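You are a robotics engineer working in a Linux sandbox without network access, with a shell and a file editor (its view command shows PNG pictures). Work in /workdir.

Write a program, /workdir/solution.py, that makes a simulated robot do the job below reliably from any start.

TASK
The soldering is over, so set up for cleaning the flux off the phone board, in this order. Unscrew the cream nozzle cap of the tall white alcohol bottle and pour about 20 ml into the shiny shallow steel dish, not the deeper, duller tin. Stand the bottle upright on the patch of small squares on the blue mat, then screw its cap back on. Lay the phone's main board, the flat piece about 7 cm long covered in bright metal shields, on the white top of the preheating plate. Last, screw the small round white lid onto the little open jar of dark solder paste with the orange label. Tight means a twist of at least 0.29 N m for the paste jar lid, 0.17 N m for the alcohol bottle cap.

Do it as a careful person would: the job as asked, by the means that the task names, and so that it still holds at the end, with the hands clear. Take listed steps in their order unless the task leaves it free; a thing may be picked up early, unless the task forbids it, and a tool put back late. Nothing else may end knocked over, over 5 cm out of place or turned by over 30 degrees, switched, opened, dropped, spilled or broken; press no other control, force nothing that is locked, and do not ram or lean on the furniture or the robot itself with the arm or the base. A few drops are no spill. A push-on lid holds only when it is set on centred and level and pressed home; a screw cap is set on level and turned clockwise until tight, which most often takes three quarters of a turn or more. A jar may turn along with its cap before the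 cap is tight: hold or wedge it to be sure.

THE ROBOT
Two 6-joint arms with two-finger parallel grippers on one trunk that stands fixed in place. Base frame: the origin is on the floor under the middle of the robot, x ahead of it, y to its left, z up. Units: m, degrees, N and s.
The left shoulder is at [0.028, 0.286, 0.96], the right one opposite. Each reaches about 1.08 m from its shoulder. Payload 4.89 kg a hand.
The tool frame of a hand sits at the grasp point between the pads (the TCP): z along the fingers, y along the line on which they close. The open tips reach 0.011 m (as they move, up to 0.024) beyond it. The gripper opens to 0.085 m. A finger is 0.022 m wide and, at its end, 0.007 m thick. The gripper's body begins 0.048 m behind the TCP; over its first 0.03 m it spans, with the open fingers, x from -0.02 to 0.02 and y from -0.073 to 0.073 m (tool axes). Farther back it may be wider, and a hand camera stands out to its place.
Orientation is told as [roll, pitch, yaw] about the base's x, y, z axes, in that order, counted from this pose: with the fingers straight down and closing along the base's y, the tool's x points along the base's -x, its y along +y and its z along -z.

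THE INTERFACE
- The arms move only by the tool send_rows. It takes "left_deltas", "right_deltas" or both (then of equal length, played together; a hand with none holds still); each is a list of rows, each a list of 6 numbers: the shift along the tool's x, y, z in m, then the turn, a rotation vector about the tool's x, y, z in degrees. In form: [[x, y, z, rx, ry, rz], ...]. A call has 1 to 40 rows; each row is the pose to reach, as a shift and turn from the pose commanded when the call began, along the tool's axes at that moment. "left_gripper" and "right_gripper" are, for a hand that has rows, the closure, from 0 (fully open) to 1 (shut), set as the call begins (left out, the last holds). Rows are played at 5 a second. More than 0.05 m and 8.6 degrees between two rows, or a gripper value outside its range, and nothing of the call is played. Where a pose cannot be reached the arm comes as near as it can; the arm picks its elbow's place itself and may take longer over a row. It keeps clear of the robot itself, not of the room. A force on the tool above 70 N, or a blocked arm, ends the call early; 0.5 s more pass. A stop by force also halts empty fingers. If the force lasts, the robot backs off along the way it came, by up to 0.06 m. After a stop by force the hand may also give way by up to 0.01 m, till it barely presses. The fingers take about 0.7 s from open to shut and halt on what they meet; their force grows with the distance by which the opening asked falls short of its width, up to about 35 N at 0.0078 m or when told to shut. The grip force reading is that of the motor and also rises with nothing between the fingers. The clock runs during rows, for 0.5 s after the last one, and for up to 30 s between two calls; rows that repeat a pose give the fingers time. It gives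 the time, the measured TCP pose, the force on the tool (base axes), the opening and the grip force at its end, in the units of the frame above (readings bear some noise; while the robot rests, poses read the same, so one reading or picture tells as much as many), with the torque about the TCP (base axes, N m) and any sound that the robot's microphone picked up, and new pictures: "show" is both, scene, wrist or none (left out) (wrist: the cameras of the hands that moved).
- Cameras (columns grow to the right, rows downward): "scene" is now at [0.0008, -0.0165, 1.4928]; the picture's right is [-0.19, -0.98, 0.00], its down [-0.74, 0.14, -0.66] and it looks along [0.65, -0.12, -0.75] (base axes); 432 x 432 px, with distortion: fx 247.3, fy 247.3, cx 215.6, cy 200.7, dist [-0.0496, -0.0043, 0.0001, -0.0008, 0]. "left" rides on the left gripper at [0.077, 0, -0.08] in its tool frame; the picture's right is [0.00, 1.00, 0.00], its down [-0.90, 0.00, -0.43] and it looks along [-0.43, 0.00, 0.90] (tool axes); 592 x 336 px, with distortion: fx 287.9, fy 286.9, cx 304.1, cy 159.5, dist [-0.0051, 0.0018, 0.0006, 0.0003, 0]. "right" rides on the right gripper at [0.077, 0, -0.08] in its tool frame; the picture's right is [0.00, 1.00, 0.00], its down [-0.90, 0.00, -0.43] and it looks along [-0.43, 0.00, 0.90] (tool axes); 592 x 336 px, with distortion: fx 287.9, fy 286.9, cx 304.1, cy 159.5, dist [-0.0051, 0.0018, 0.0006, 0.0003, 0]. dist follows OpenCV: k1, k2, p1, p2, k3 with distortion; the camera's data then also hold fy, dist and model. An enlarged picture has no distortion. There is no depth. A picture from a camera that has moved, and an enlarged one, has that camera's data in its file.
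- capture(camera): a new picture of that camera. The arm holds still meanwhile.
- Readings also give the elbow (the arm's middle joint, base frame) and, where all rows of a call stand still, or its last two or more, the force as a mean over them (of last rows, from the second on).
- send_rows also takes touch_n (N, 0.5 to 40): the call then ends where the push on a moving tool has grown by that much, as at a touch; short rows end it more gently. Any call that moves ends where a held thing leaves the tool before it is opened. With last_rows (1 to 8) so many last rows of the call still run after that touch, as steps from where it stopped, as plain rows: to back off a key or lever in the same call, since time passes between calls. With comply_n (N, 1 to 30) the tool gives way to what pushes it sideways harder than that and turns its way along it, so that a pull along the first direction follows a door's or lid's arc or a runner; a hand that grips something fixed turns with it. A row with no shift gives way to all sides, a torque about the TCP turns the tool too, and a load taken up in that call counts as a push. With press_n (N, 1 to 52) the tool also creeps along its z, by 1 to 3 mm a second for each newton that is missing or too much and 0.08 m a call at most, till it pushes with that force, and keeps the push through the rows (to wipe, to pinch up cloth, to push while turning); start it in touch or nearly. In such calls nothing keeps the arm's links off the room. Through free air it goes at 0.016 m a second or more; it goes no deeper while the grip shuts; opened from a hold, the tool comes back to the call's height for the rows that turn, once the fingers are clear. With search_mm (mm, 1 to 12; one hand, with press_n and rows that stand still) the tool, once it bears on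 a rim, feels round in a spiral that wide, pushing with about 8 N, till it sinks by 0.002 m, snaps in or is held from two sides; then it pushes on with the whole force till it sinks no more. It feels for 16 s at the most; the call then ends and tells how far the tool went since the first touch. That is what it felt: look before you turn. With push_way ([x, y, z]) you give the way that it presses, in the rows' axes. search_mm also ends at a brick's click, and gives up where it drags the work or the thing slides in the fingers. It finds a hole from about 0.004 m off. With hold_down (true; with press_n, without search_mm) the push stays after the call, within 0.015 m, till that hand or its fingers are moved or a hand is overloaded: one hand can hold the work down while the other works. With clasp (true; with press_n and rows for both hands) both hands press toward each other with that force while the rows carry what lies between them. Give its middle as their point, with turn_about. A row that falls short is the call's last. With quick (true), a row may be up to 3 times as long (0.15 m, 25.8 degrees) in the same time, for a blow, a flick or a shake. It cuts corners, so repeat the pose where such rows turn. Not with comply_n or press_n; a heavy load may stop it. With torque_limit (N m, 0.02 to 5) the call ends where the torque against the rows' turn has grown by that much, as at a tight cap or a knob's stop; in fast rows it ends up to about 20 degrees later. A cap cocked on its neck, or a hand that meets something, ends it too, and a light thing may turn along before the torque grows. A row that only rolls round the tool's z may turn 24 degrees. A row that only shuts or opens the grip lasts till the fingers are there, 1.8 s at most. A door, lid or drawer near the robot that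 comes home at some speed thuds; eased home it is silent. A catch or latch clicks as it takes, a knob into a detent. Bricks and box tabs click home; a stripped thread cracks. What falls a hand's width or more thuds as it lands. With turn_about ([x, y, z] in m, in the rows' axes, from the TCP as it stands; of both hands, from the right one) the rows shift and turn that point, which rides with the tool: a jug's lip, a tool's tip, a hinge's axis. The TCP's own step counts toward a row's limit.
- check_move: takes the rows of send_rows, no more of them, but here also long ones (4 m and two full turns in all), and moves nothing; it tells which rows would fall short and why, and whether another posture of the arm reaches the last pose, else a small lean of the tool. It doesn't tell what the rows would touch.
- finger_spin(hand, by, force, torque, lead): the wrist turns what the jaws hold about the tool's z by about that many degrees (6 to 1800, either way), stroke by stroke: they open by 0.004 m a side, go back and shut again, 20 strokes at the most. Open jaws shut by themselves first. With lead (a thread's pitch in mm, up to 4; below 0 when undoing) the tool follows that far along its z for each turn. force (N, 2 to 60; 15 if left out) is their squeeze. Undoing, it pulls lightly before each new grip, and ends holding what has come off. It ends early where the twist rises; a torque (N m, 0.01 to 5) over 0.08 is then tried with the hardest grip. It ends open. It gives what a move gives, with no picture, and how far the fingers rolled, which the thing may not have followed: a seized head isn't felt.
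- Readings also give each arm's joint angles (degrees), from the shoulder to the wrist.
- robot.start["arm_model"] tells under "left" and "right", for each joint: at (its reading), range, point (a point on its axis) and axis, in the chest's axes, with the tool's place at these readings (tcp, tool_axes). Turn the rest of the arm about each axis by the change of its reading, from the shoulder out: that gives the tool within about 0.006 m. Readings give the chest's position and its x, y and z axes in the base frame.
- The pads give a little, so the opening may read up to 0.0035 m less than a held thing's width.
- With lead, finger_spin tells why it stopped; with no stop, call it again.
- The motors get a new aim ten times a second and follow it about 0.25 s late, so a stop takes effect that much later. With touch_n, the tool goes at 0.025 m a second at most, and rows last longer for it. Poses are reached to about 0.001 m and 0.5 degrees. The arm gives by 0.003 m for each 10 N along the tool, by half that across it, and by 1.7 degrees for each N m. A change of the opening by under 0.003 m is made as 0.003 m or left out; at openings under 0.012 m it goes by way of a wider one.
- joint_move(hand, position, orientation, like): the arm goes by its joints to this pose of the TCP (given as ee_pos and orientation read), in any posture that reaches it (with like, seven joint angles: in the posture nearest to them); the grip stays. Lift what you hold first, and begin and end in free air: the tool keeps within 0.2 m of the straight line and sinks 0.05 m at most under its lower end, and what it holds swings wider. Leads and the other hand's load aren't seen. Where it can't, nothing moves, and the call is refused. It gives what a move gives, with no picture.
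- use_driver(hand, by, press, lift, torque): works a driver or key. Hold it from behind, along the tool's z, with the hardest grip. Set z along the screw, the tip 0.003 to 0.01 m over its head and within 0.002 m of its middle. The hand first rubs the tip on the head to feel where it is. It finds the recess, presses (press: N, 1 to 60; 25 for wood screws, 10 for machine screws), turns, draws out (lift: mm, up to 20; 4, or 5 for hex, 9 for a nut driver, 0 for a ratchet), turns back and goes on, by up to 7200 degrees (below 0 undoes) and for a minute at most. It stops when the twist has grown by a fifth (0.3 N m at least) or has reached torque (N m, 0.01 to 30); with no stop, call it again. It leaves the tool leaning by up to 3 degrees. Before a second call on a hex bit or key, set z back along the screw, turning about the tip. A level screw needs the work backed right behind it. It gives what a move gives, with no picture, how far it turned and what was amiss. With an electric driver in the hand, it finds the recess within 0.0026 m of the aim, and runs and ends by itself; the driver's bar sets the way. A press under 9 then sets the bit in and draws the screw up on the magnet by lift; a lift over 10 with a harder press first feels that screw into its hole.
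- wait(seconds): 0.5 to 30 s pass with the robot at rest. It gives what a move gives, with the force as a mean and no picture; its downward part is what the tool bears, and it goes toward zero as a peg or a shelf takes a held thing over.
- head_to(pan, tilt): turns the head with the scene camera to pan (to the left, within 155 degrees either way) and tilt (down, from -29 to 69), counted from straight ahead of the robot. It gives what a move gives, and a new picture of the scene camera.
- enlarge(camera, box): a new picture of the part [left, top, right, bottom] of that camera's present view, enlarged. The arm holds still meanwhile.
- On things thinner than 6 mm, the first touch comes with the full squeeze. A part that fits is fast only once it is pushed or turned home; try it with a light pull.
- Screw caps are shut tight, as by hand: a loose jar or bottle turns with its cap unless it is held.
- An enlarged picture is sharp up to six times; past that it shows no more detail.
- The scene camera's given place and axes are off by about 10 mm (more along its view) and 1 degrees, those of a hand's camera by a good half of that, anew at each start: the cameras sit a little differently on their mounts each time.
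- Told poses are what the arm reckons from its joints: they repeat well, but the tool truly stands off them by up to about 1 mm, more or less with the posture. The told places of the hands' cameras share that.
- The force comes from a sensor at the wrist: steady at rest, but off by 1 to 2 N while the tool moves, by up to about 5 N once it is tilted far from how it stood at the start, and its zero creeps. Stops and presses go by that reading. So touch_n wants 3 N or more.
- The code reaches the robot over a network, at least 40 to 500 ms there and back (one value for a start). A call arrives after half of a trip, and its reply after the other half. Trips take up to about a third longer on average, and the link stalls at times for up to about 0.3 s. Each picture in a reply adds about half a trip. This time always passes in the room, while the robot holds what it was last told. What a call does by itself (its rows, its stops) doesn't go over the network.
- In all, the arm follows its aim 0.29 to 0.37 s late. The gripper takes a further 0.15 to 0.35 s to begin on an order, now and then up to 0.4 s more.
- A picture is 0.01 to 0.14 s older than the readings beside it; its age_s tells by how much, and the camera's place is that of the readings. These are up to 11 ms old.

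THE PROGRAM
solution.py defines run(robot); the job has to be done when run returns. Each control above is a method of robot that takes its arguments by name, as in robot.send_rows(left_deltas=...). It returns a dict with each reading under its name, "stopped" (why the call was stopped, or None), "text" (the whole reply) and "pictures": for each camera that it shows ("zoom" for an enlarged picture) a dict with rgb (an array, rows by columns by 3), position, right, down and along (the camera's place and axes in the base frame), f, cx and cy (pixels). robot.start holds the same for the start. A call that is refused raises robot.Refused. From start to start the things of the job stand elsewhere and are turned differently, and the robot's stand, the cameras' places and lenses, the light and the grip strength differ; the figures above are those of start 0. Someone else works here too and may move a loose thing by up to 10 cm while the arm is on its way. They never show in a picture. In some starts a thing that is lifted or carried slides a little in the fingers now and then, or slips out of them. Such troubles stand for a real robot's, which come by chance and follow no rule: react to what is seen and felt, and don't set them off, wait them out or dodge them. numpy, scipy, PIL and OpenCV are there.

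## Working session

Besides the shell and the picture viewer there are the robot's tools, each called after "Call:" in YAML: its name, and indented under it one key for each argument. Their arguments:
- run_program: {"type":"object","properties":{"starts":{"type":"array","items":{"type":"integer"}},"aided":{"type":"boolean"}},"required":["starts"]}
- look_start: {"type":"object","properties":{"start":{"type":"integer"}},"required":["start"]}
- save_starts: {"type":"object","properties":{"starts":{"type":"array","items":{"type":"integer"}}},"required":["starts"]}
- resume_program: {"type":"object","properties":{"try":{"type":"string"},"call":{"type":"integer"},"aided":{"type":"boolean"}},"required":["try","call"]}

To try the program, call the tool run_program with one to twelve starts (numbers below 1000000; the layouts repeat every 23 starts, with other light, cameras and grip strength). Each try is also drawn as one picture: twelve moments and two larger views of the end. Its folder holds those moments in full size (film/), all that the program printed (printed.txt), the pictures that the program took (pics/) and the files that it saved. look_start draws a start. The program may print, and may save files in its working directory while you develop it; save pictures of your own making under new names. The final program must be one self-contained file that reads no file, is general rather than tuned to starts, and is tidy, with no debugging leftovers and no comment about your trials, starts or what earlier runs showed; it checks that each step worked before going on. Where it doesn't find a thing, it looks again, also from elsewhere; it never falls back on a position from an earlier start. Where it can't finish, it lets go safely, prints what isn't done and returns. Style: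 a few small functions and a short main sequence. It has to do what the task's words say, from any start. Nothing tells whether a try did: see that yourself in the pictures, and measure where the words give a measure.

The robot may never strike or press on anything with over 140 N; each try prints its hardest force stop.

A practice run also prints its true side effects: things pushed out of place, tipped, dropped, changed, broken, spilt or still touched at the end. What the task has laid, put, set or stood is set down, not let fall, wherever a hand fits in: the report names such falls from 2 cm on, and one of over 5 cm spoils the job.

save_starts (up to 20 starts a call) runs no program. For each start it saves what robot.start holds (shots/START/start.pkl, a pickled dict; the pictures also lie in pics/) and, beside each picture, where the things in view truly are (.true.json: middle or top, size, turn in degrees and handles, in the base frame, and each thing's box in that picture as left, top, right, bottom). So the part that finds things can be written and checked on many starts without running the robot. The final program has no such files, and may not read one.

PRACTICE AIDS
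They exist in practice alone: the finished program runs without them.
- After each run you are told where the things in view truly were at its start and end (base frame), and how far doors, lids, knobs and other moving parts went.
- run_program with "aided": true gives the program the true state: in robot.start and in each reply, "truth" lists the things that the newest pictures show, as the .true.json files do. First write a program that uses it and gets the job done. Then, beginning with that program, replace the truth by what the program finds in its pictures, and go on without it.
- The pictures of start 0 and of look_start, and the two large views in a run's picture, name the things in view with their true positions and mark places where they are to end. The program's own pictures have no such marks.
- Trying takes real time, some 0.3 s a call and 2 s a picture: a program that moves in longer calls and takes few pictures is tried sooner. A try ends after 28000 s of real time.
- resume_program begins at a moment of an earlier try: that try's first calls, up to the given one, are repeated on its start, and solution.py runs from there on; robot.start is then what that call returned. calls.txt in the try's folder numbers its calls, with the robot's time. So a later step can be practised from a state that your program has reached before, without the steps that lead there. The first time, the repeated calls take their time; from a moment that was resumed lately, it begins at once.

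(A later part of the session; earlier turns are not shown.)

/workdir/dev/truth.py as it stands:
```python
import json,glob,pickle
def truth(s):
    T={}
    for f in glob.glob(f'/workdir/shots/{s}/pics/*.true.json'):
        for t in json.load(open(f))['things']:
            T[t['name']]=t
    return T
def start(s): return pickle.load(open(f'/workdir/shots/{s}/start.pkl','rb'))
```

View /workdir/dev/m.png

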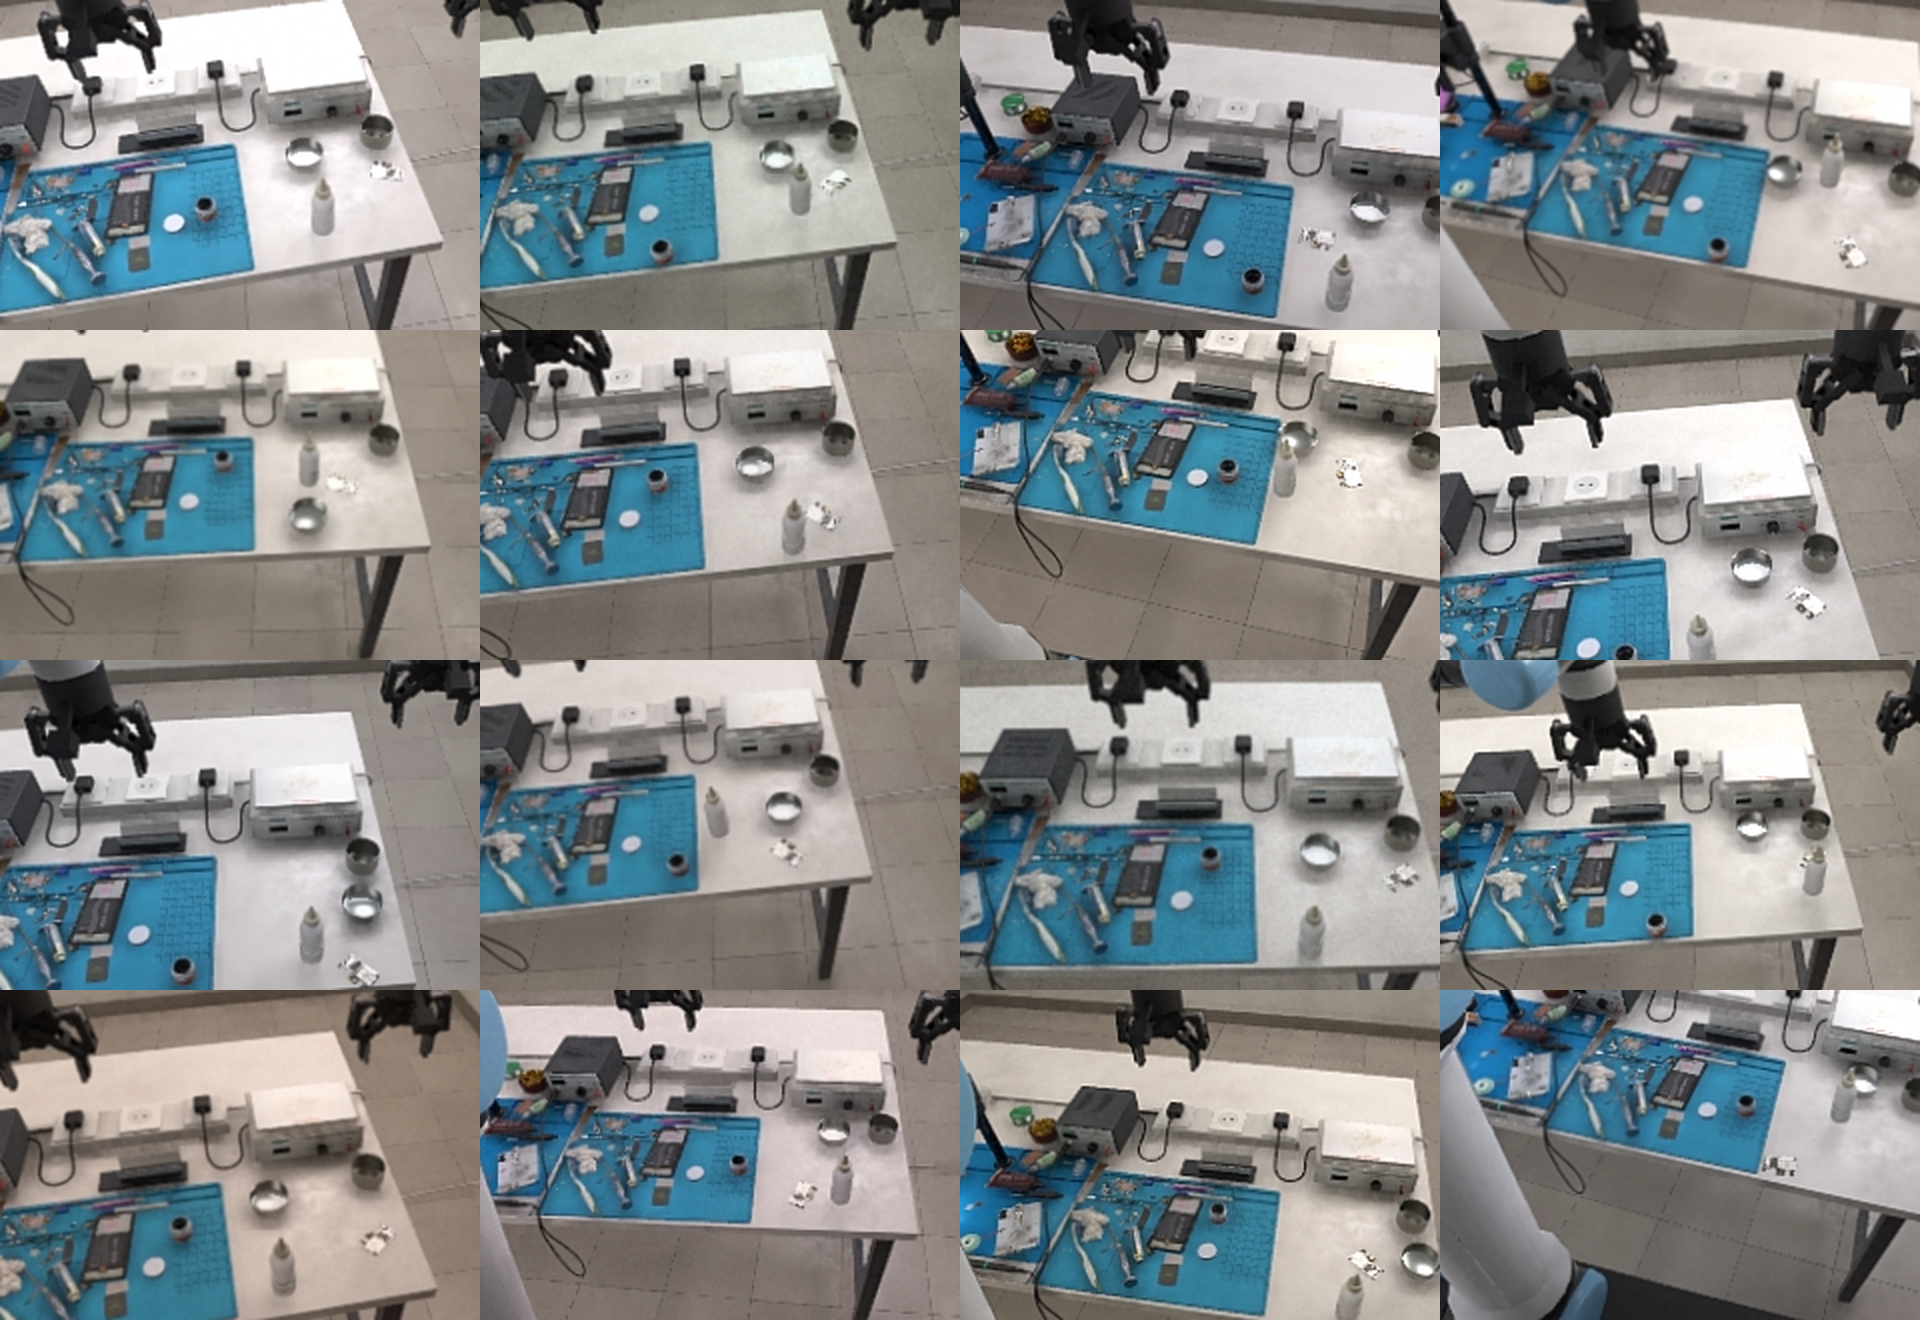

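View /workdir/dev/m2.png

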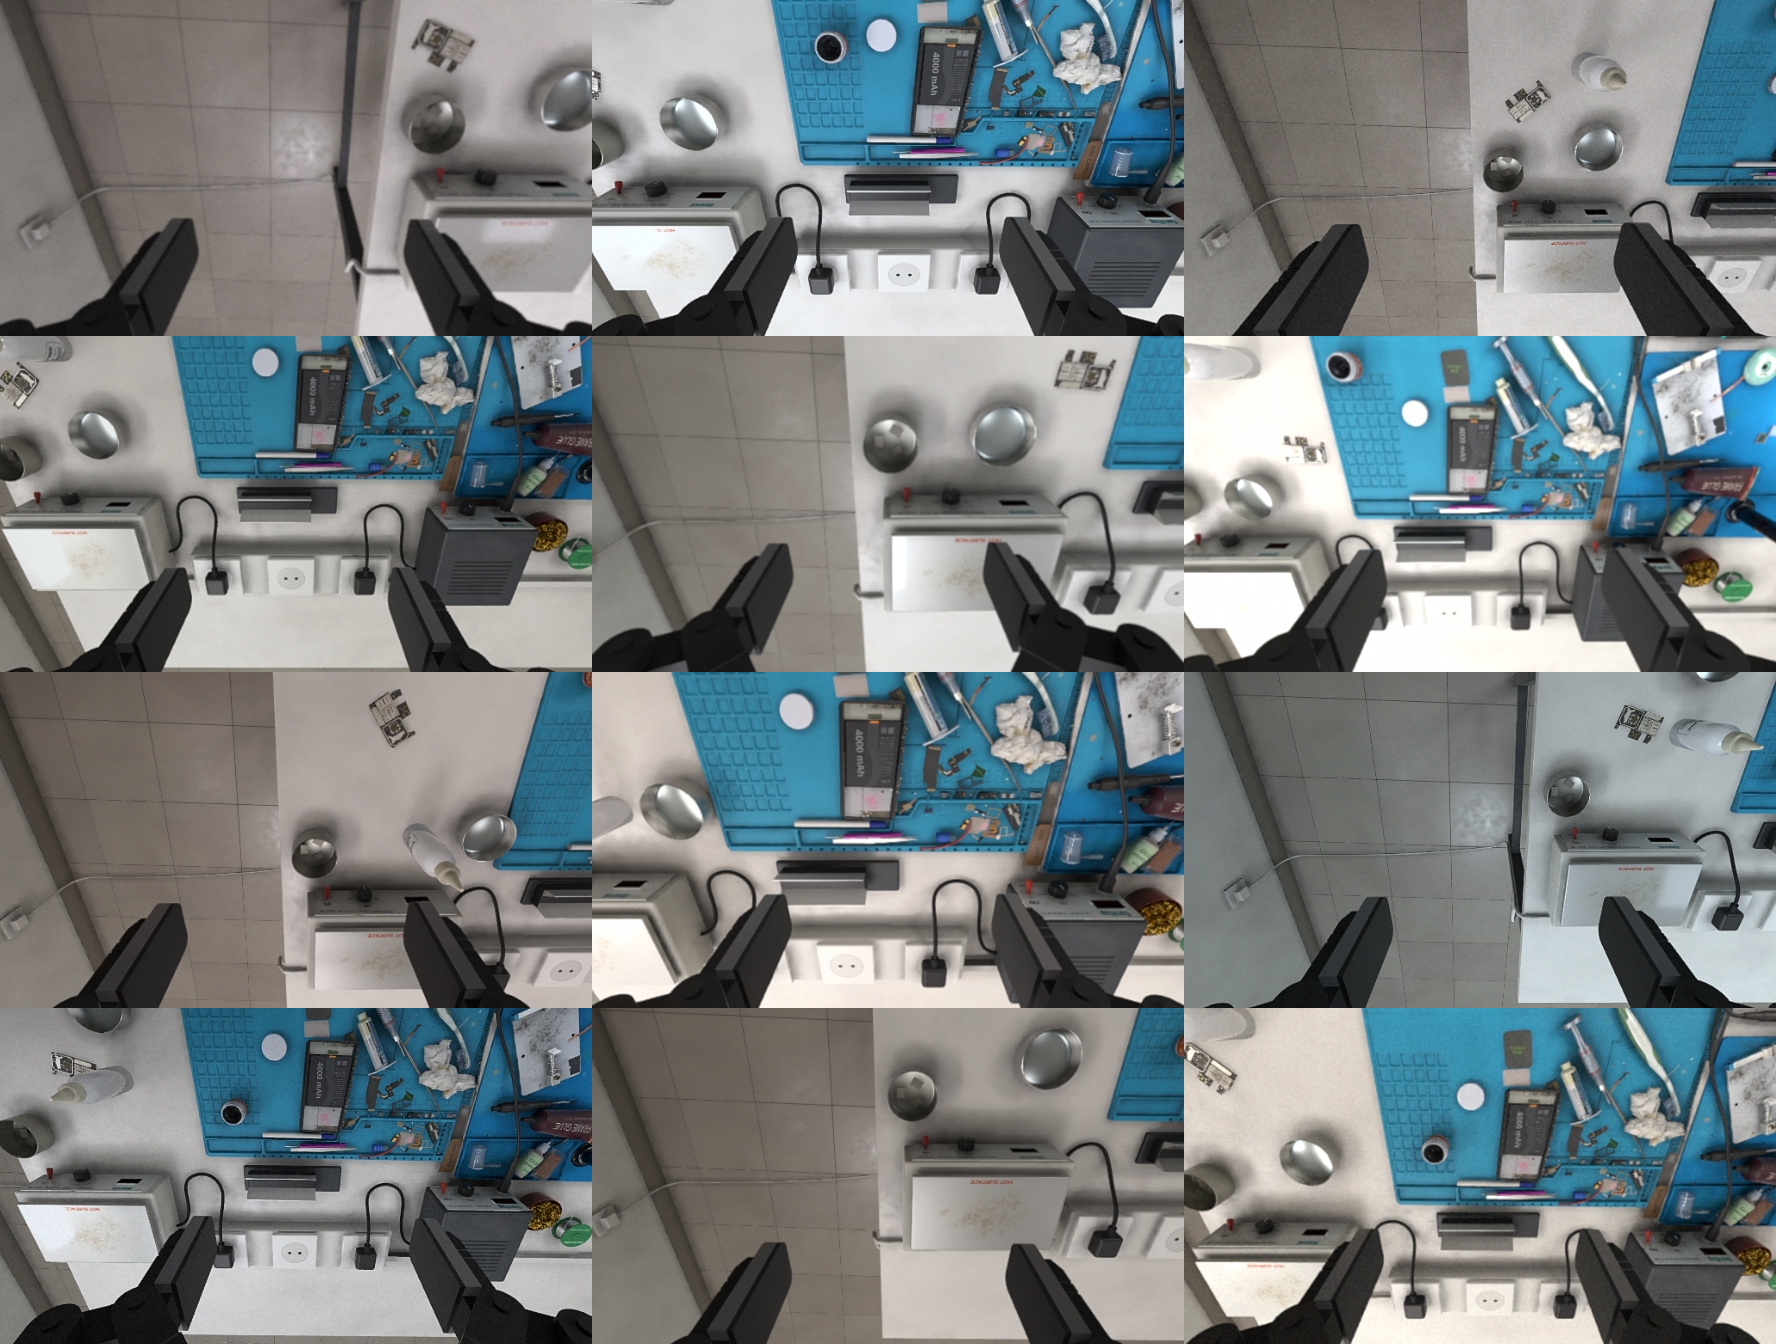

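```bash
cd /workdir/dev; python3 -c "
from truth import *
import numpy as np
seen={}
for s in range(23):
    T=truth(s); o=np.array(T['mat screw grid']['top'])*[1,1,0]
    for n,t in T.items():
        t=dict(t); t.pop('box',None)
        k='centre' if 'centre' in t else 'top' if 'top' in t else None
        if k: t['rel']=np.round(np.array(t[k])-o,3).tolist()
        seen.setdefault(n,[]).append((s,t))
for n,l in seen.items(): print(len(l),l[0])
for s,t in seen['alcohol bottle cap']: print(s,t)
for s in range(23):
    T=truth(s); o=np.array(T['mat screw grid']['top'])*[1,1,0]
    print(s,o[:2],*[ (n[:8],np.round(np.array(T[n]['centre'])-o,3)[:2].tolist()) for n in ['alcohol bottle','steel dipping dish','phone main board','solder paste jar']])
"
```

```text
23 (0, {'name': 'alcohol bottle', 'centre': [0.468, -0.113, 0.803], 'size': [0.039, 0.039, 0.106], 'yaw': 81.0, 'tilt': 0, 'foot_top_z': [0.75, 0.856], 'rel': [-0.081, -0.187, 0.803]})
23 (0, {'name': 'steel dipping dish', 'centre': [0.625, -0.109, 0.764], 'size': [0.072, 0.07, 0.028], 'yaw': -157.0, 'tilt': 0, 'foot_top_z': [0.75, 0.778], 'rel': [0.076, -0.183, 0.764]})
23 (0, {'name': 'mat screw grid', 'top': [0.549, 0.074, 0.753], 'size': [0.09, 0.17], 'yaw': -90.0, 'rel': [0.0, 0.0, 0.753]})
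23 (0, {'name': 'phone main board', 'centre': [0.57, -0.258, 0.751], 'size': [0.04, 0.062, 0.003], 'yaw': -22.0, 'tilt': 0, 'foot_top_z': [0.75, 0.753], 'rel': [0.021, -0.332, 0.751]})
23 (0, {'name': 'preheating plate top', 'top': [0.805, -0.16, 0.829], 'size': [0.196, 0.116], 'yaw': -90.0, 'rel': [0.256, -0.234, 0.829]})
23 (0, {'name': 'solder paste jar', 'centre': [0.532, 0.082, 0.768], 'size': [0.034, 0.034, 0.031], 'yaw': -82.0, 'tilt': 0, 'foot_top_z': [0.753, 0.784], 'rel': [-0.017, 0.008, 0.768]})
12 (0, {'name': 'scrap shield', 'centre': [0.667, -0.253, 0.755], 'size': [0.015, 0.011, 0.002], 'yaw': 120.0, 'tilt': 0, 'foot_top_z': [0.754, 0.756], 'rel': [0.118, -0.327, 0.755]})
13 (0, {'name': 'scrap tin', 'centre': [0.655, -0.26, 0.768], 'size': [0.064, 0.064, 0.036], 'yaw': -90.0, 'tilt': 0, 'foot_top_z': [0.75, 0.786], 'rel': [0.106, -0.334, 0.768]})
19 (0, {'name': 'phone battery', 'centre': [0.567, 0.22, 0.76], 'size': [0.063, 0.074, 0.004], 'yaw': -91.0, 'tilt': 0, 'foot_top_z': [0.757, 0.762], 'rel': [0.018, 0.146, 0.76]})
17 (0, {'name': 'opened phone', 'centre': [0.579, 0.218, 0.757], 'size': [0.083, 0.138, 0.008], 'yaw': -91.0, 'tilt': 0, 'foot_top_z': [0.753, 0.762], 'rel': [0.03, 0.144, 0.757]})
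15 (0, {'name': 'paste jar lid', 'centre': [0.52, 0.14, 0.757], 'size': [0.036, 0.035, 0.008], 'yaw': -90.0, 'tilt': 0, 'foot_top_z': [0.753, 0.76], 'rel': [-0.029, 0.066, 0.757]})
12 (0, {'name': 'marker pen', 'centre': [0.653, 0.172, 0.757], 'size': [0.008, 0.008, 0.109], 'yaw': -1.0, 'tilt': 90, 'foot_top_z': [0.753, 0.762], 'rel': [0.104, 0.098, 0.757]})
9 (0, {'name': 'marker pen cap', 'centre': [0.653, 0.222, 0.757], 'size': [0.009, 0.009, 0.02], 'yaw': -1.0, 'tilt': 90, 'foot_top_z': [0.753, 0.762], 'rel': [0.104, 0.148, 0.757]})
5 (0, {'name': 'purple screwdriver', 'centre': [0.671, 0.203, 0.757], 'size': [0.007, 0.007, 0.1], 'yaw': 2.0, 'tilt': 90, 'foot_top_z': [0.752, 0.761], 'rel': [0.122, 0.129, 0.757]})
16 (1, {'name': 'alcohol bottle cap', 'centre': [0.499, -0.096, 0.865], 'size': [0.025, 0.024, 0.04], 'yaw': 145.0, 'tilt': 0, 'foot_top_z': [0.845, 0.885], 'rel': [-0.05, -0.22, 0.865]})
4 (1, {'name': 'tweezers arm', 'centre': [0.677, 0.261, 0.757], 'moves': 'turns', 'axis': [-1.0, -0.05, 0.0], 'pivot': [0.68, 0.212, 0.754], 'now': -0.0, 'shut_open': [0.0, 3.0], 'rel': [0.128, 0.137, 0.757]})
5 (1, {'name': 'vibration motor', 'centre': [0.631, 0.307, 0.754], 'size': [0.014, 0.016, 0.003], 'yaw': -90.0, 'tilt': 0, 'foot_top_z': [0.753, 0.756], 'rel': [0.082, 0.183, 0.754]})
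2 (1, {'name': 'tweezers', 'centre': [0.677, 0.268, 0.754], 'size': [0.007, 0.003, 0.112], 'yaw': -177.0, 'tilt': 92, 'foot_top_z': [0.75, 0.758], 'rel': [0.128, 0.144, 0.754]})
12 (2, {'name': 'preheating plate switch', 'centre': [0.717, -0.19, 0.775], 'handles': [[0.713, -0.19, 0.773]], 'moves': 'turns', 'axis': [0.0, 1.0, 0.0], 'pivot': [0.728, -0.19, 0.779], 'now': -0.0, 'shut_open': [0.0, 44.0], 'rel': [0.168, -0.314, 0.775]})
7 (2, {'name': 'plate temperature dial', 'centre': [0.72, -0.134, 0.779], 'handles': [[0.718, -0.134, 0.779]], 'moves': 'turns', 'axis': [1.0, 0.0, 0.0], 'pivot': [0.728, -0.134, 0.779], 'now': 0.0, 'shut_open': [0.0, 270.0], 'rel': [0.171, -0.258, 0.779]})
4 (2, {'name': 'preheating plate', 'centre': [0.804, -0.11, 0.789], 'size': [0.22, 0.152, 0.079], 'yaw': -90.0, 'tilt': 0, 'foot_top_z': [0.75, 0.829], 'rel': [0.255, -0.234, 0.789]})
8 (2, {'name': 'flux syringe', 'centre': [0.512, 0.328, 0.762], 'size': [0.043, 0.02, 0.076], 'yaw': 118.0, 'tilt': 91, 'foot_top_z': [0.752, 0.773], 'rel': [-0.037, 0.204, 0.762]})
7 (2, {'name': 'flux syringe cap', 'centre': [0.479, 0.31, 0.762], 'size': [0.011, 0.011, 0.007], 'yaw': 118.0, 'tilt': 91, 'foot_top_z': [0.756, 0.768], 'rel': [-0.07, 0.186, 0.762]})
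3 (3, {'name': 'flex cable', 'centre': [0.583, 0.389, 0.755], 'size': [0.021, 0.054, 0.001], 'yaw': -90.0, 'tilt': 3, 'foot_top_z': [0.753, 0.757], 'rel': [0.034, 0.215, 0.755]})
2 (3, {'name': 'coin motor', 'centre': [0.616, 0.405, 0.754], 'size': [0.008, 0.006, 0.003], 'yaw': -90.0, 'tilt': 0, 'foot_top_z': [0.753, 0.756], 'rel': [0.067, 0.231, 0.754]})
2 (3, {'name': 'proximity sensor', 'centre': [0.634, 0.387, 0.754], 'size': [0.01, 0.012, 0.002], 'yaw': -90.0, 'tilt': 0, 'foot_top_z': [0.753, 0.755], 'rel': [0.085, 0.213, 0.754]})
1 (3, {'name': 'charging board', 'centre': [0.577, 0.414, 0.754], 'size': [0.039, 0.034, 0.003], 'yaw': -90.0, 'tilt': 0, 'foot_top_z': [0.753, 0.756], 'rel': [0.028, 0.24, 0.754]})
7 (3, {'name': 'earpiece speaker', 'centre': [0.504, 0.348, 0.754], 'size': [0.018, 0.015, 0.003], 'yaw': -89.0, 'tilt': 0, 'foot_top_z': [0.753, 0.756], 'rel': [-0.045, 0.174, 0.754]})
6 (4, {'name': 'plastic pry pick', 'centre': [0.545, 0.25, 0.753], 'size': [0.036, 0.022, 0.001], 'yaw': -90.0, 'tilt': 0, 'foot_top_z': [0.753, 0.754], 'rel': [-0.054, 0.126, 0.753]})
5 (5, {'name': 'stencil case', 'centre': [0.462, 0.25, 0.754], 'size': [0.039, 0.046, 0.002], 'yaw': -90.0, 'tilt': 0, 'foot_top_z': [0.753, 0.755], 'rel': [-0.087, 0.126, 0.754]})
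1 (13, {'name': 'iron stand', 'centre': [0.785, 0.265, 0.772], 'size': [0.17, 0.05, 0.044], 'yaw': -90.0, 'tilt': 0, 'foot_top_z': [0.75, 0.794], 'rel': [0.186, 0.091, 0.772]})
2 (16, {'name': 'solder mask vial', 'centre': [0.672, 0.408, 0.759], 'size': [0.012, 0.012, 0.02], 'yaw': 1.0, 'tilt': 90, 'foot_top_z': [0.753, 0.765], 'rel': [0.123, 0.234, 0.759]})
1 (17, {'name': 'soldering station plug', 'centre': [0.825, 0.35, 0.792], 'size': [0.036, 0.04, 0.043], 'yaw': -90.0, 'tilt': 0, 'foot_top_z': [0.77, 0.813], 'rel': [0.326, 0.226, 0.792]})
1 (17, {'name': 'soldering station switch', 'centre': [0.682, 0.47, 0.782], 'handles': [[0.678, 0.47, 0.78]], 'moves': 'turns', 'axis': [0.0, 1.0, 0.0], 'pivot': [0.693, 0.47, 0.786], 'now': -0.0, 'shut_open': [0.0, 44.0], 'rel': [0.183, 0.346, 0.782]})
1 (17, {'name': 'soldering station cord', 'centre': [0.75, 0.39, 0.766], 'corners': [[0.795, 0.35, 0.803], [0.82, 0.452, 0.77], [0.698, 0.396, 0.754], [0.716, 0.351, 0.758]], 'top_z': 0.803, 'rel': [0.251, 0.266, 0.766]})
1 (17, {'name': 'boot lead', 'centre': [0.619, 0.358, 0.759], 'size': [0.066, 0.041, 0.009], 'yaw': -91.0, 'tilt': 6, 'foot_top_z': [0.75, 0.767], 'rel': [0.12, 0.234, 0.759]})
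1 (17, {'name': 'solder mask vial cap', 'centre': [0.622, 0.368, 0.759], 'size': [0.012, 0.012, 0.007], 'yaw': 1.0, 'tilt': 90, 'foot_top_z': [0.753, 0.765], 'rel': [0.123, 0.244, 0.759]})
1 (17, {'name': 'connector bracket', 'centre': [0.626, 0.403, 0.754], 'size': [0.016, 0.011, 0.002], 'yaw': -90.0, 'tilt': 0, 'foot_top_z': [0.753, 0.755], 'rel': [0.127, 0.279, 0.754]})
1 (17, {'name': 'iron temperature dial', 'centre': [0.685, 0.506, 0.787], 'handles': [[0.683, 0.506, 0.787]], 'moves': 'turns', 'axis': [1.0, 0.0, 0.0], 'pivot': [0.693, 0.506, 0.787], 'now': 180.0, 'shut_open': [0.0, 270.0], 'rel': [0.186, 0.382, 0.787]})
1 (17, {'name': 'shield plate', 'centre': [0.607, 0.403, 0.754], 'size': [0.027, 0.025, 0.002], 'yaw': -90.0, 'tilt': 0, 'foot_top_z': [0.753, 0.755], 'rel': [0.108, 0.279, 0.754]})
2 (20, {'name': 'grey screwdriver', 'centre': [0.479, 0.393, 0.761], 'size': [0.026, 0.024, 0.126], 'yaw': 125.0, 'tilt': 86, 'foot_top_z': [0.744, 0.778], 'rel': [-0.07, 0.219, 0.761]})
1 {'name': 'alcohol bottle cap', 'centre': [0.499, -0.096, 0.865], 'size': [0.025, 0.024, 0.04], 'yaw': 145.0, 'tilt': 0, 'foot_top_z': [0.845, 0.885], 'rel': [-0.05, -0.22, 0.865]}
2 {'name': 'alcohol bottle cap', 'centre': [0.453, -0.032, 0.865], 'size': [0.025, 0.024, 0.04], 'yaw': 75.0, 'tilt': 0, 'foot_top_z': [0.845, 0.885], 'rel': [-0.096, -0.156, 0.865]}
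6 {'name': 'alcohol bottle cap', 'centre': [0.53, 0.085, 0.865], 'size': [0.025, 0.024, 0.04], 'yaw': 5.0, 'tilt': 0, 'foot_top_z': [0.845, 0.885], 'rel': [-0.019, -0.089, 0.865]}
7 {'name': 'alcohol bottle cap', 'centre': [0.427, 0.012, 0.865], 'size': [0.025, 0.024, 0.04], 'yaw': 141.0, 'tilt': 0, 'foot_top_z': [0.845, 0.885], 'rel': [-0.072, -0.112, 0.865]}
8 {'name': 'alcohol bottle cap', 'centre': [0.465, -0.048, 0.865], 'size': [0.025, 0.024, 0.04], 'yaw': 159.0, 'tilt': 0, 'foot_top_z': [0.845, 0.885], 'rel': [-0.084, -0.222, 0.865]}
9 {'name': 'alcohol bottle cap', 'centre': [0.538, 0.07, 0.865], 'size': [0.025, 0.024, 0.04], 'yaw': -177.0, 'tilt': 0, 'foot_top_z': [0.845, 0.885], 'rel': [-0.011, -0.104, 0.865]}
11 {'name': 'alcohol bottle cap', 'centre': [0.498, -0.178, 0.865], 'size': [0.025, 0.024, 0.04], 'yaw': 121.0, 'tilt': 0, 'foot_top_z': [0.845, 0.885], 'rel': [-0.051, -0.302, 0.865]}
12 {'name': 'alcohol bottle cap', 'centre': [0.45, -0.066, 0.865], 'size': [0.025, 0.024, 0.04], 'yaw': -95.0, 'tilt': 0, 'foot_top_z': [0.845, 0.885], 'rel': [-0.099, -0.14, 0.865]}
13 {'name': 'alcohol bottle cap', 'centre': [0.527, -0.062, 0.865], 'size': [0.025, 0.024, 0.04], 'yaw': -173.0, 'tilt': 0, 'foot_top_z': [0.845, 0.885], 'rel': [-0.072, -0.236, 0.865]}
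14 {'name': 'alcohol bottle cap', 'centre': [0.382, -0.08, 0.865], 'size': [0.025, 0.024, 0.04], 'yaw': 175.0, 'tilt': 0, 'foot_top_z': [0.845, 0.885], 'rel': [-0.117, -0.204, 0.865]}
15 {'name': 'alcohol bottle cap', 'centre': [0.578, -0.015, 0.865], 'size': [0.025, 0.024, 0.04], 'yaw': -161.0, 'tilt': 0, 'foot_top_z': [0.845, 0.885], 'rel': [0.029, -0.189, 0.865]}
17 {'name': 'alcohol bottle cap', 'centre': [0.42, -0.054, 0.865], 'size': [0.025, 0.024, 0.04], 'yaw': -41.0, 'tilt': 0, 'foot_top_z': [0.845, 0.885], 'rel': [-0.079, -0.178, 0.865]}
18 {'name': 'alcohol bottle cap', 'centre': [0.405, -0.159, 0.865], 'size': [0.025, 0.024, 0.04], 'yaw': -44.0, 'tilt': 0, 'foot_top_z': [0.845, 0.885], 'rel': [-0.094, -0.283, 0.865]}
19 {'name': 'alcohol bottle cap', 'centre': [0.406, 0.025, 0.865], 'size': [0.025, 0.024, 0.04], 'yaw': 50.0, 'tilt': 0, 'foot_top_z': [0.845, 0.885], 'rel': [-0.093, -0.099, 0.865]}
21 {'name': 'alcohol bottle cap', 'centre': [0.519, -0.133, 0.865], 'size': [0.025, 0.024, 0.04], 'yaw': -39.0, 'tilt': 0, 'foot_top_z': [0.845, 0.885], 'rel': [-0.08, -0.307, 0.865]}
22 {'name': 'alcohol bottle cap', 'centre': [0.461, -0.159, 0.865], 'size': [0.025, 0.024, 0.04], 'yaw': 68.0, 'tilt': 0, 'foot_top_z': [0.845, 0.885], 'rel': [-0.088, -0.283, 0.865]}
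0 [0.549 0.074] ('alcohol ', [-0.081, -0.187]) ('steel di', [0.076, -0.183]) ('phone ma', [0.021, -0.332]) ('solder p', [-0.017, 0.008])
1 [0.549 0.124] ('alcohol ', [-0.05, -0.22]) ('steel di', [0.069, -0.19]) ('phone ma', [-0.001, -0.299]) ('solder p', [-0.122, 0.034])
2 [0.549 0.124] ('alcohol ', [-0.096, -0.156]) ('steel di', [0.097, -0.202]) ('phone ma', [0.026, -0.111]) ('solder p', [-0.09, -0.016])
3 [0.549 0.174] ('alcohol ', [0.086, -0.185]) ('steel di', [0.08, -0.094]) ('phone ma', [-0.074, -0.236]) ('solder p', [-0.124, -0.009])
4 [0.599 0.124] ('alcohol ', [0.019, -0.169]) ('steel di', [-0.081, -0.162]) ('phone ma', [0.008, -0.236]) ('solder p', [0.063, 0.003])
5 [0.549 0.124] ('alcohol ', [-0.116, -0.213]) ('steel di', [0.062, -0.165]) ('phone ma', [-0.06, -0.275]) ('solder p', [0.043, 0.016])
6 [0.549 0.174] ('alcohol ', [-0.019, -0.089]) ('steel di', [0.09, -0.096]) ('phone ma', [0.04, -0.196]) ('solder p', [-0.012, 0.013])
7 [0.499 0.124] ('alcohol ', [-0.072, -0.112]) ('steel di', [0.09, -0.208]) ('phone ma', [0.016, -0.289]) ('solder p', [-0.06, 0.004])
8 [0.549 0.174] ('alcohol ', [-0.084, -0.222]) ('steel di', [-0.001, -0.317]) ('phone ma', [-0.123, -0.293]) ('solder p', [-0.109, -0.018])
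9 [0.549 0.174] ('alcohol ', [-0.011, -0.104]) ('steel di', [0.016, -0.236]) ('phone ma', [-0.079, -0.234]) ('solder p', [-0.094, -0.028])
10 [0.499 0.074] ('alcohol ', [-0.119, -0.146]) ('steel di', [0.064, -0.176]) ('phone ma', [0.015, -0.32]) ('solder p', [0.051, 0.02])
11 [0.549 0.124] ('alcohol ', [-0.051, -0.302]) ('steel di', [0.111, -0.194]) ('phone ma', [0.023, -0.316]) ('solder p', [-0.123, 0.003])
12 [0.549 0.074] ('alcohol ', [-0.099, -0.14]) ('steel di', [0.075, -0.14]) ('phone ma', [-0.035, -0.314]) ('solder p', [0.034, 0.019])
13 [0.599 0.174] ('alcohol ', [-0.072, -0.236]) ('steel di', [0.094, -0.224]) ('phone ma', [-0.069, -0.161]) ('solder p', [-0.011, -0.025])
14 [0.499 0.124] ('alcohol ', [-0.117, -0.204]) ('steel di', [0.0, -0.339]) ('phone ma', [-0.008, -0.242]) ('solder p', [0.056, 0.062])
15 [0.549 0.174] ('alcohol ', [0.029, -0.189]) ('steel di', [0.114, -0.22]) ('phone ma', [-0.114, -0.098]) ('solder p', [-0.007, -0.007])
16 [0.549 0.174] ('alcohol ', [-0.009, -0.16]) ('steel di', [0.071, -0.145]) ('phone ma', [-0.099, -0.112]) ('solder p', [0.044, 0.005])
17 [0.499 0.124] ('alcohol ', [-0.079, -0.178]) ('steel di', [0.115, -0.161]) ('phone ma', [-0.049, -0.254]) ('solder p', [0.077, -0.015])
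18 [0.499 0.124] ('alcohol ', [-0.094, -0.283]) ('steel di', [0.069, -0.182]) ('phone ma', [-0.023, -0.147]) ('solder p', [0.044, 0.06])
19 [0.499 0.124] ('alcohol ', [-0.093, -0.099]) ('steel di', [0.114, -0.103]) ('phone ma', [-0.014, -0.238]) ('solder p', [0.003, 0.011])
20 [0.549 0.174] ('alcohol ', [-0.054, -0.105]) ('steel di', [0.068, -0.144]) ('phone ma', [-0.049, -0.317]) ('solder p', [-0.113, -0.028])
21 [0.599 0.174] ('alcohol ', [-0.08, -0.307]) ('steel di', [0.081, -0.164]) ('phone ma', [-0.014, -0.311]) ('solder p', [0.055, 0.055])
22 [0.549 0.124] ('alcohol ', [-0.088, -0.283]) ('steel di', [0.092, -0.108]) ('phone ma', [-0.097, -0.127]) ('solder p', [0.068, -0.001])
```

Call:
look_start:
  start: 3

```text
t: 0.0
left_ee_pos: [0.5856, 0.346, 1.0107]
left_orientation: [0.1, 0.0, 0.0]
left_force: [0.0, 0.0, 0.0]
left_torque: [0.0, 0.0, 0.0]
left_grip_width: 0.0853
left_finger_force: 0.1
left_joint angles: [-6.6, 5.9, 0.0, 103.5, 109.4, 90.1, -6.6]
left_elbow: [0.104, 0.4179, 1.3831]
right_ee_pos: [0.5311, -0.1791, 1.0548]
right_orientation: [0.0, 0.0, -0.1]
right_force: [0.0, 0.0, 0.0]
right_torque: [0.0, 0.0, 0.0]
right_grip_width: 0.0853
right_finger_force: 0.0
right_joint angles: [12.4, 4.0, 0.0, 98.8, 102.8, 90.0, 12.5]
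right_elbow: [0.0879, -0.4071, 1.3841]
chest position: [-0.0001, 0.0, 0.9598]
chest axes: [[1.0, -0.0002, 0.0], [0.0002, 1.0, 0.0], [0.0, 0.0, 1.0]]
head pan, tilt: [10.7, 47.4]
pictures: runs/003_start3/pics/000_scene.png, runs/003_start3/pics/000_right.png, runs/003_start3/pics/000_left.png
```

```bash
cd /workdir/dev; cat > plib.py <<'E'
import numpy as np, cv2, pickle, json
from scipy.spatial.transform import Rotation as Rot
np.set_printoptions(precision=4, suppress=True, linewidth=200)
DOWN = np.diag([-1.0, 1.0, -1.0])
Z = np.array([0, 0, 1.0])
def rot(axis, deg): return Rot.from_rotvec(np.radians(deg) * np.asarray(axis, float)).as_matrix()
def down(yaw=0): return rot(Z, yaw) @ DOWN
def side(az, dec):
    """fingers point along azimuth az, dec degrees below level, camera on top"""
    a, d = np.radians([az, dec])
    z = np.array([np.cos(a)*np.cos(d), np.sin(a)*np.cos(d), -np.sin(d)])
    x = np.array([np.cos(a)*np.sin(d), np.sin(a)*np.sin(d), np.cos(d)])
    return np.column_stack([x, np.cross(z, x), z])
class Bot:
    def __init__(s, robot):
        s.r = robot; s.last = robot.start; s.T = {}; s.n = 0; s.note(robot.start)
    def note(s, rep):
        if 'left_ee_pos' in rep: s.last = rep
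        tr = rep.get('truth')
        if tr:
            for t in (tr['things'] if isinstance(tr, dict) and 'things' in tr else tr):
                if isinstance(t, dict): s.T[t['name']] = t
        return rep
    def call(s, name, **k):
        s.n += 1
        return s.note(getattr(s.r, name)(**k))
    def pose(s, h):
        return np.array(s.last[h+'_ee_pos']), Rot.from_euler('xyz', s.last[h+'_orientation'], degrees=True).as_matrix() @ DOWN
    def rows(s, h, p, R, step=0.04, turn=7):
        p0, R0 = s.pose(h)
        p = p0 if p is None else np.asarray(p, float); R = R0 if R is None else R
        d = R0.T @ (p - p0); w = Rot.from_matrix(R0.T @ R).as_rotvec(degrees=True)
        n = max(1, int(np.ceil(max(np.linalg.norm(d)/step, np.linalg.norm(w)/turn))))
        n = min(n, 40)
        return [(np.r_[d, w]*(i+1)/n).tolist() for i in range(n)]
    def move(s, h, p=None, R=None, step=0.04, turn=7, grip=None, hold=0, **k):
        rows = s.rows(h, p, R, step, turn); rows = (rows + [rows[-1]]*hold)[:40]
        k[h+'_deltas'] = rows
        if grip is not None: k[h+'_gripper'] = float(np.clip(1-grip/0.085, 0, 1))
        rep = s.call('send_rows', **k)
        if rep['stopped']: print('   stopped', s.n, rep['stopped'])
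        return rep
    def rel(s, h, rows, grip=None, **k):
        k[h+'_deltas'] = [list(map(float, r)) for r in rows]
        if grip is not None: k[h+'_gripper'] = float(np.clip(1-grip/0.085, 0, 1))
        rep = s.call('send_rows', **k)
        if rep['stopped']: print('   stopped', s.n, rep['stopped'])
        return rep
    def grip(s, h, w, n=1): return s.rel(h, [[0]*6]*n, grip=w)
    def show(s, h, tag=''):
        L = s.last
        print(s.n, tag, h, 't', L['t'], L[h+'_ee_pos'], L[h+'_orientation'], 'F', L[h+'_force'], 'T', L[h+'_torque'], 'w', L[h+'_grip_width'], L[h+'_finger_force'], 'q', L[h+'_joint angles'])
    def extra(s, rep):
        print('   |', ' | '.join(l for l in rep['text'].split('\n') if not l.startswith(('left_', 'right_', 'chest', 'head', 't:', 'truth')))[:1500])
    def c(s, n): t = s.T[n]; return np.array(t.get('centre', t.get('top')))
E
cat > mk.sh <<'E'
#!/bin/bash
cat /workdir/dev/plib.py "$@" > /workdir/solution.py
E
chmod +x mk.sh
cat > p1.py <<'E'
def run(robot):
    b = Bot(robot)
    print(type(robot.start.get('truth')), str(robot.start.get('truth'))[:600], [a for a in dir(robot) if not a.startswith('_')])
    B = b.c('alcohol bottle'); J = b.c('solder paste jar')
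    r = b.call('wait', seconds=2); print(r['text'][:1500])
    b.move('left', [0.5, 0.3, 1.05]); b.show('left')
    b.move('right', [B[0], B[1]-0.12, 1.0], down(-90)); b.show('right')
    b.move('right', [B[0], B[1]-0.12, 0.95], side(90, 20)); b.show('right')
    b.move('right', [B[0], B[1]-0.1, 0.84], side(90, 15), show='both'); b.show('right')
    b.call('enlarge', camera='right', box=[200, 0, 400, 200])
    b.call('enlarge', camera='scene', box=[200, 150, 340, 290])
    b.move('right', [B[0], B[1]-0.008, 0.81], side(90, 15), step=0.02, show='both'); b.show('right')
    b.move('left', [J[0], J[1]+0.06, 1.0], down(90)); b.show('left')
    b.move('left', [J[0], J[1]+0.09, 0.9], side(-90, 20)); b.show('left')
    b.move('left', [J[0], J[1]+0.1, 0.80], side(-90, 18), step=0.02, show='both'); b.show('left')
    b.call('enlarge', camera='left', box=[240, 80, 380, 260])
    b.call('capture', camera='right')
    for i in range(5):
        r = b.call('wait', seconds=1); b.show('right'); 
    for i in range(5):
        r = b.call('wait', seconds=10); b.show('right'); 
    b.extra(r)
E
./mk.sh p1.py
```

```text
(no output)
```

Call:
run_program:
  starts: [0]
  aided: true

```text
start 0: the program ran to its end; ended at 88 s after 23 calls; force stops 0; side effects: none; picture: runs/004_start0/film.png
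truly, at the start (base frame, m): alcohol bottle middle [0.468, -0.113, 0.803], turned 81.0 degrees; steel dipping dish middle [0.625, -0.109, 0.764], turned -157.0 degrees; mat screw grid top [0.549, 0.074, 0.753], turned -90.0 degrees; phone main board middle [0.57, -0.258, 0.751], turned -22.0 degrees; preheating plate top top [0.805, -0.16, 0.829], turned -90.0 degrees; solder paste jar middle [0.532, 0.082, 0.768], turned -82.0 degrees; scrap shield middle [0.655, -0.274, 0.755], turned 0.0 degrees; scrap tin middle [0.655, -0.26, 0.768], turned -90.0 degrees; phone battery middle [0.567, 0.22, 0.76], turned -91.0 degrees; opened phone middle [0.579, 0.218, 0.757], turned -91.0 degrees; paste jar lid middle [0.52, 0.14, 0.757], turned -90.0 degrees; marker pen middle [0.653, 0.172, 0.757], turned -1.0 degrees; scrap shield middle [0.643, -0.253, 0.755], turned -120.0 degrees; marker pen cap middle [0.653, 0.222, 0.757], turned -1.0 degrees; scrap shield middle [0.667, -0.253, 0.755], turned 120.0 degrees; purple screwdriver middle [0.671, 0.203, 0.757], turned 2.0 degrees
truly, at the end (base frame, m): alcohol bottle middle [0.468, -0.113, 0.803], turned 81.0 degrees; steel dipping dish middle [0.625, -0.109, 0.764], turned -157.0 degrees; mat screw grid top [0.549, 0.074, 0.753], turned -90.0 degrees; phone main board middle [0.57, -0.258, 0.751], turned -22.0 degrees; preheating plate top top [0.805, -0.16, 0.829], turned -90.0 degrees; solder paste jar middle [0.532, 0.082, 0.768], turned -82.0 degrees; alcohol bottle cap middle [0.468, -0.113, 0.865], turned 81.0 degrees; paste jar lid middle [0.52, 0.14, 0.757], turned -90.0 degrees; plastic pry pick middle [0.495, 0.2, 0.753], turned -90.0 degrees; phone battery middle [0.567, 0.22, 0.76], turned -91.0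 degrees; opened phone middle [0.579, 0.218, 0.757], turned -91.0 degrees; earpiece speaker middle [0.504, 0.248, 0.754], turned -89.0 degrees; stencil case middle [0.462, 0.2, 0.754], turned -90.0 degrees; flux syringe cap middle [0.479, 0.26, 0.762], turned 118.0 degrees; flux syringe middle [0.512, 0.278, 0.762], turned 118.0 degrees; flex cable middle [0.583, 0.289, 0.755], turned -90.0 degrees
truly, parts that move: preheating plate switch turns from 0 (shut) to 44 (open) degrees: -0 at the start, -0 to -0 on the way, -0 at the end; plate temperature dial turns from 0 (shut) to 270 (open) degrees: 0 at the start, 0 to 0 on the way, 0 at the end
128.7, 85.6, 31.6, 36.8]
5  right t 12.7 [0.4679, -0.2116, 0.8401] [-0.2, 75.4, -90.3] F [-1.0, 0.2, 1.0] T [-0.27, -0.03, -0.18] w 0.0852 0.0 q [-22.8, 24.8, 0.0, 132.5, 101.3, 26.8, 31.2]
8  right t 15.5 [0.4678, -0.1216, 0.8099] [-0.6, 75.2, -90.7] F [-0.6, 0.4, 1.2] T [-0.27, -0.02, -0.14] w 0.0852 0.1 q [-10.0, 34.0, 0.0, 135.9, 136.9, 17.8, 55.8]
9  left t 19.3 [0.5324, 0.1419, 1.0005] [0.2, -0.3, 89.8] F [-0.3, 0.4, -0.5] T [-0.08, -0.03, 0.02] w 0.0852 0.1 q [16.4, 8.8, 0.0, 101.6, 110.2, 90.2, 106.3]
10  left t 22.4 [0.5317, 0.1714, 0.9] [-0.4, 70.2, 89.6] F [0.5, -0.6, 2.1] T [0.48, 0.02, -0.04] w 0.0852 0.1 q [-13.9, 20.0, 0.0, 125.1, 111.4, 24.0, 53.7]
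11  left t 24.5 [0.5326, 0.1816, 0.7999] [-0.2, 72.0, 90.0] F [1.0, -0.8, 2.5] T [0.56, 0.02, -0.12] w 0.0852 0.0 q [-15.5, 35.2, 0.0, 125.4, 121.5, 23.5, 48.3]
14  right t 27.1 [0.4678, -0.1218, 0.8099] [-0.3, 75.2, -90.5] F [-0.8, 0.6, 1.0] T [-0.25, -0.03, -0.16] w 0.0852 0.0 q [-10.0, 34.1, 0.0, 136.0, 137.0, 17.7, 55.8]
15  right t 28.9 [0.4678, -0.1218, 0.8099] [-0.3, 75.2, -90.5] F [-0.9, 0.4, 1.0] T [-0.26, -0.03, -0.17] w 0.0852 0.1 q [-10.0, 34.1, 0.0, 136.0, 137.0, 17.7, 55.8]
16  right t 30.6 [0.4678, -0.1218, 0.8099] [-0.3, 75.2, -90.5] F [-0.9, 0.1, 0.8] T [-0.23, -0.03, -0.18] w 0.0852 0.1 q [-10.0, 34.1, 0.0, 136.0, 137.0, 17.7, 55.8]
17  right t 32.3 [0.4678, -0.1218, 0.8099] [-0.3, 75.2, -90.5] F [-0.7, 0.4, 1.0] T [-0.25, -0.03, -0.15] w 0.0852 0.1 q [-10.0, 34.1, 0.0, 136.0, 137.0, 17.7, 55.8]
18  right t 34.1 [0.4678, -0.1218, 0.8099] [-0.3, 75.2, -90.5] F [-0.8, 0.2, 0.9] T [-0.24, -0.03, -0.17] w 0.0852 0.0 q [-10.0, 34.1, 0.0, 136.0, 137.0, 17.7, 55.8]
19  right t 44.8 [0.4678, -0.1218, 0.8099] [-0.3, 75.2, -90.5] F [-0.8, 0.5, 1.1] T [-0.26, -0.02, -0.17] w 0.0852 0.0 q [-10.0, 34.1, 0.0, 136.0, 137.0, 17.7, 55.8]
20  right t 55.5 [0.4678, -0.1218, 0.8099] [-0.3, 75.2, -90.5] F [-0.7, 0.3, 1.2] T [-0.27, -0.03, -0.16] w 0.0852 0.0 q [-10.0, 34.1, 0.0, 136.0, 137.0, 17.7, 55.8]
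21  right t 66.3 [0.4678, -0.1218, 0.8099] [-0.3, 75.2, -90.5] F [-0.8, 0.3, 1.1] T [-0.26, -0.04, -0.17] w 0.0852 0.0 q [-10.0, 34.1, 0.0, 136.0, 137.0, 17.7, 55.8]
22  right t 77.0 [0.4678, -0.1218, 0.8099] [-0.3, 75.2, -90.5] F [-0.7, 0.3, 1.2] T [-0.26, -0.03, -0.16] w 0.0852 0.0 q [-10.0, 34.1, 0.0, 136.0, 137.0, 17.7, 55.8]
23  right t 87.7 [0.4678, -0.1218, 0.8099] [-0.3, 75.2, -90.5] F [-1.0, 0.4, 1.2] T [-0.27, -0.04, -0.18] w 0.0852 0.0 q [-10.0, 34.1, 0.0, 136.0, 137.0, 17.7, 55.8]
   |
```

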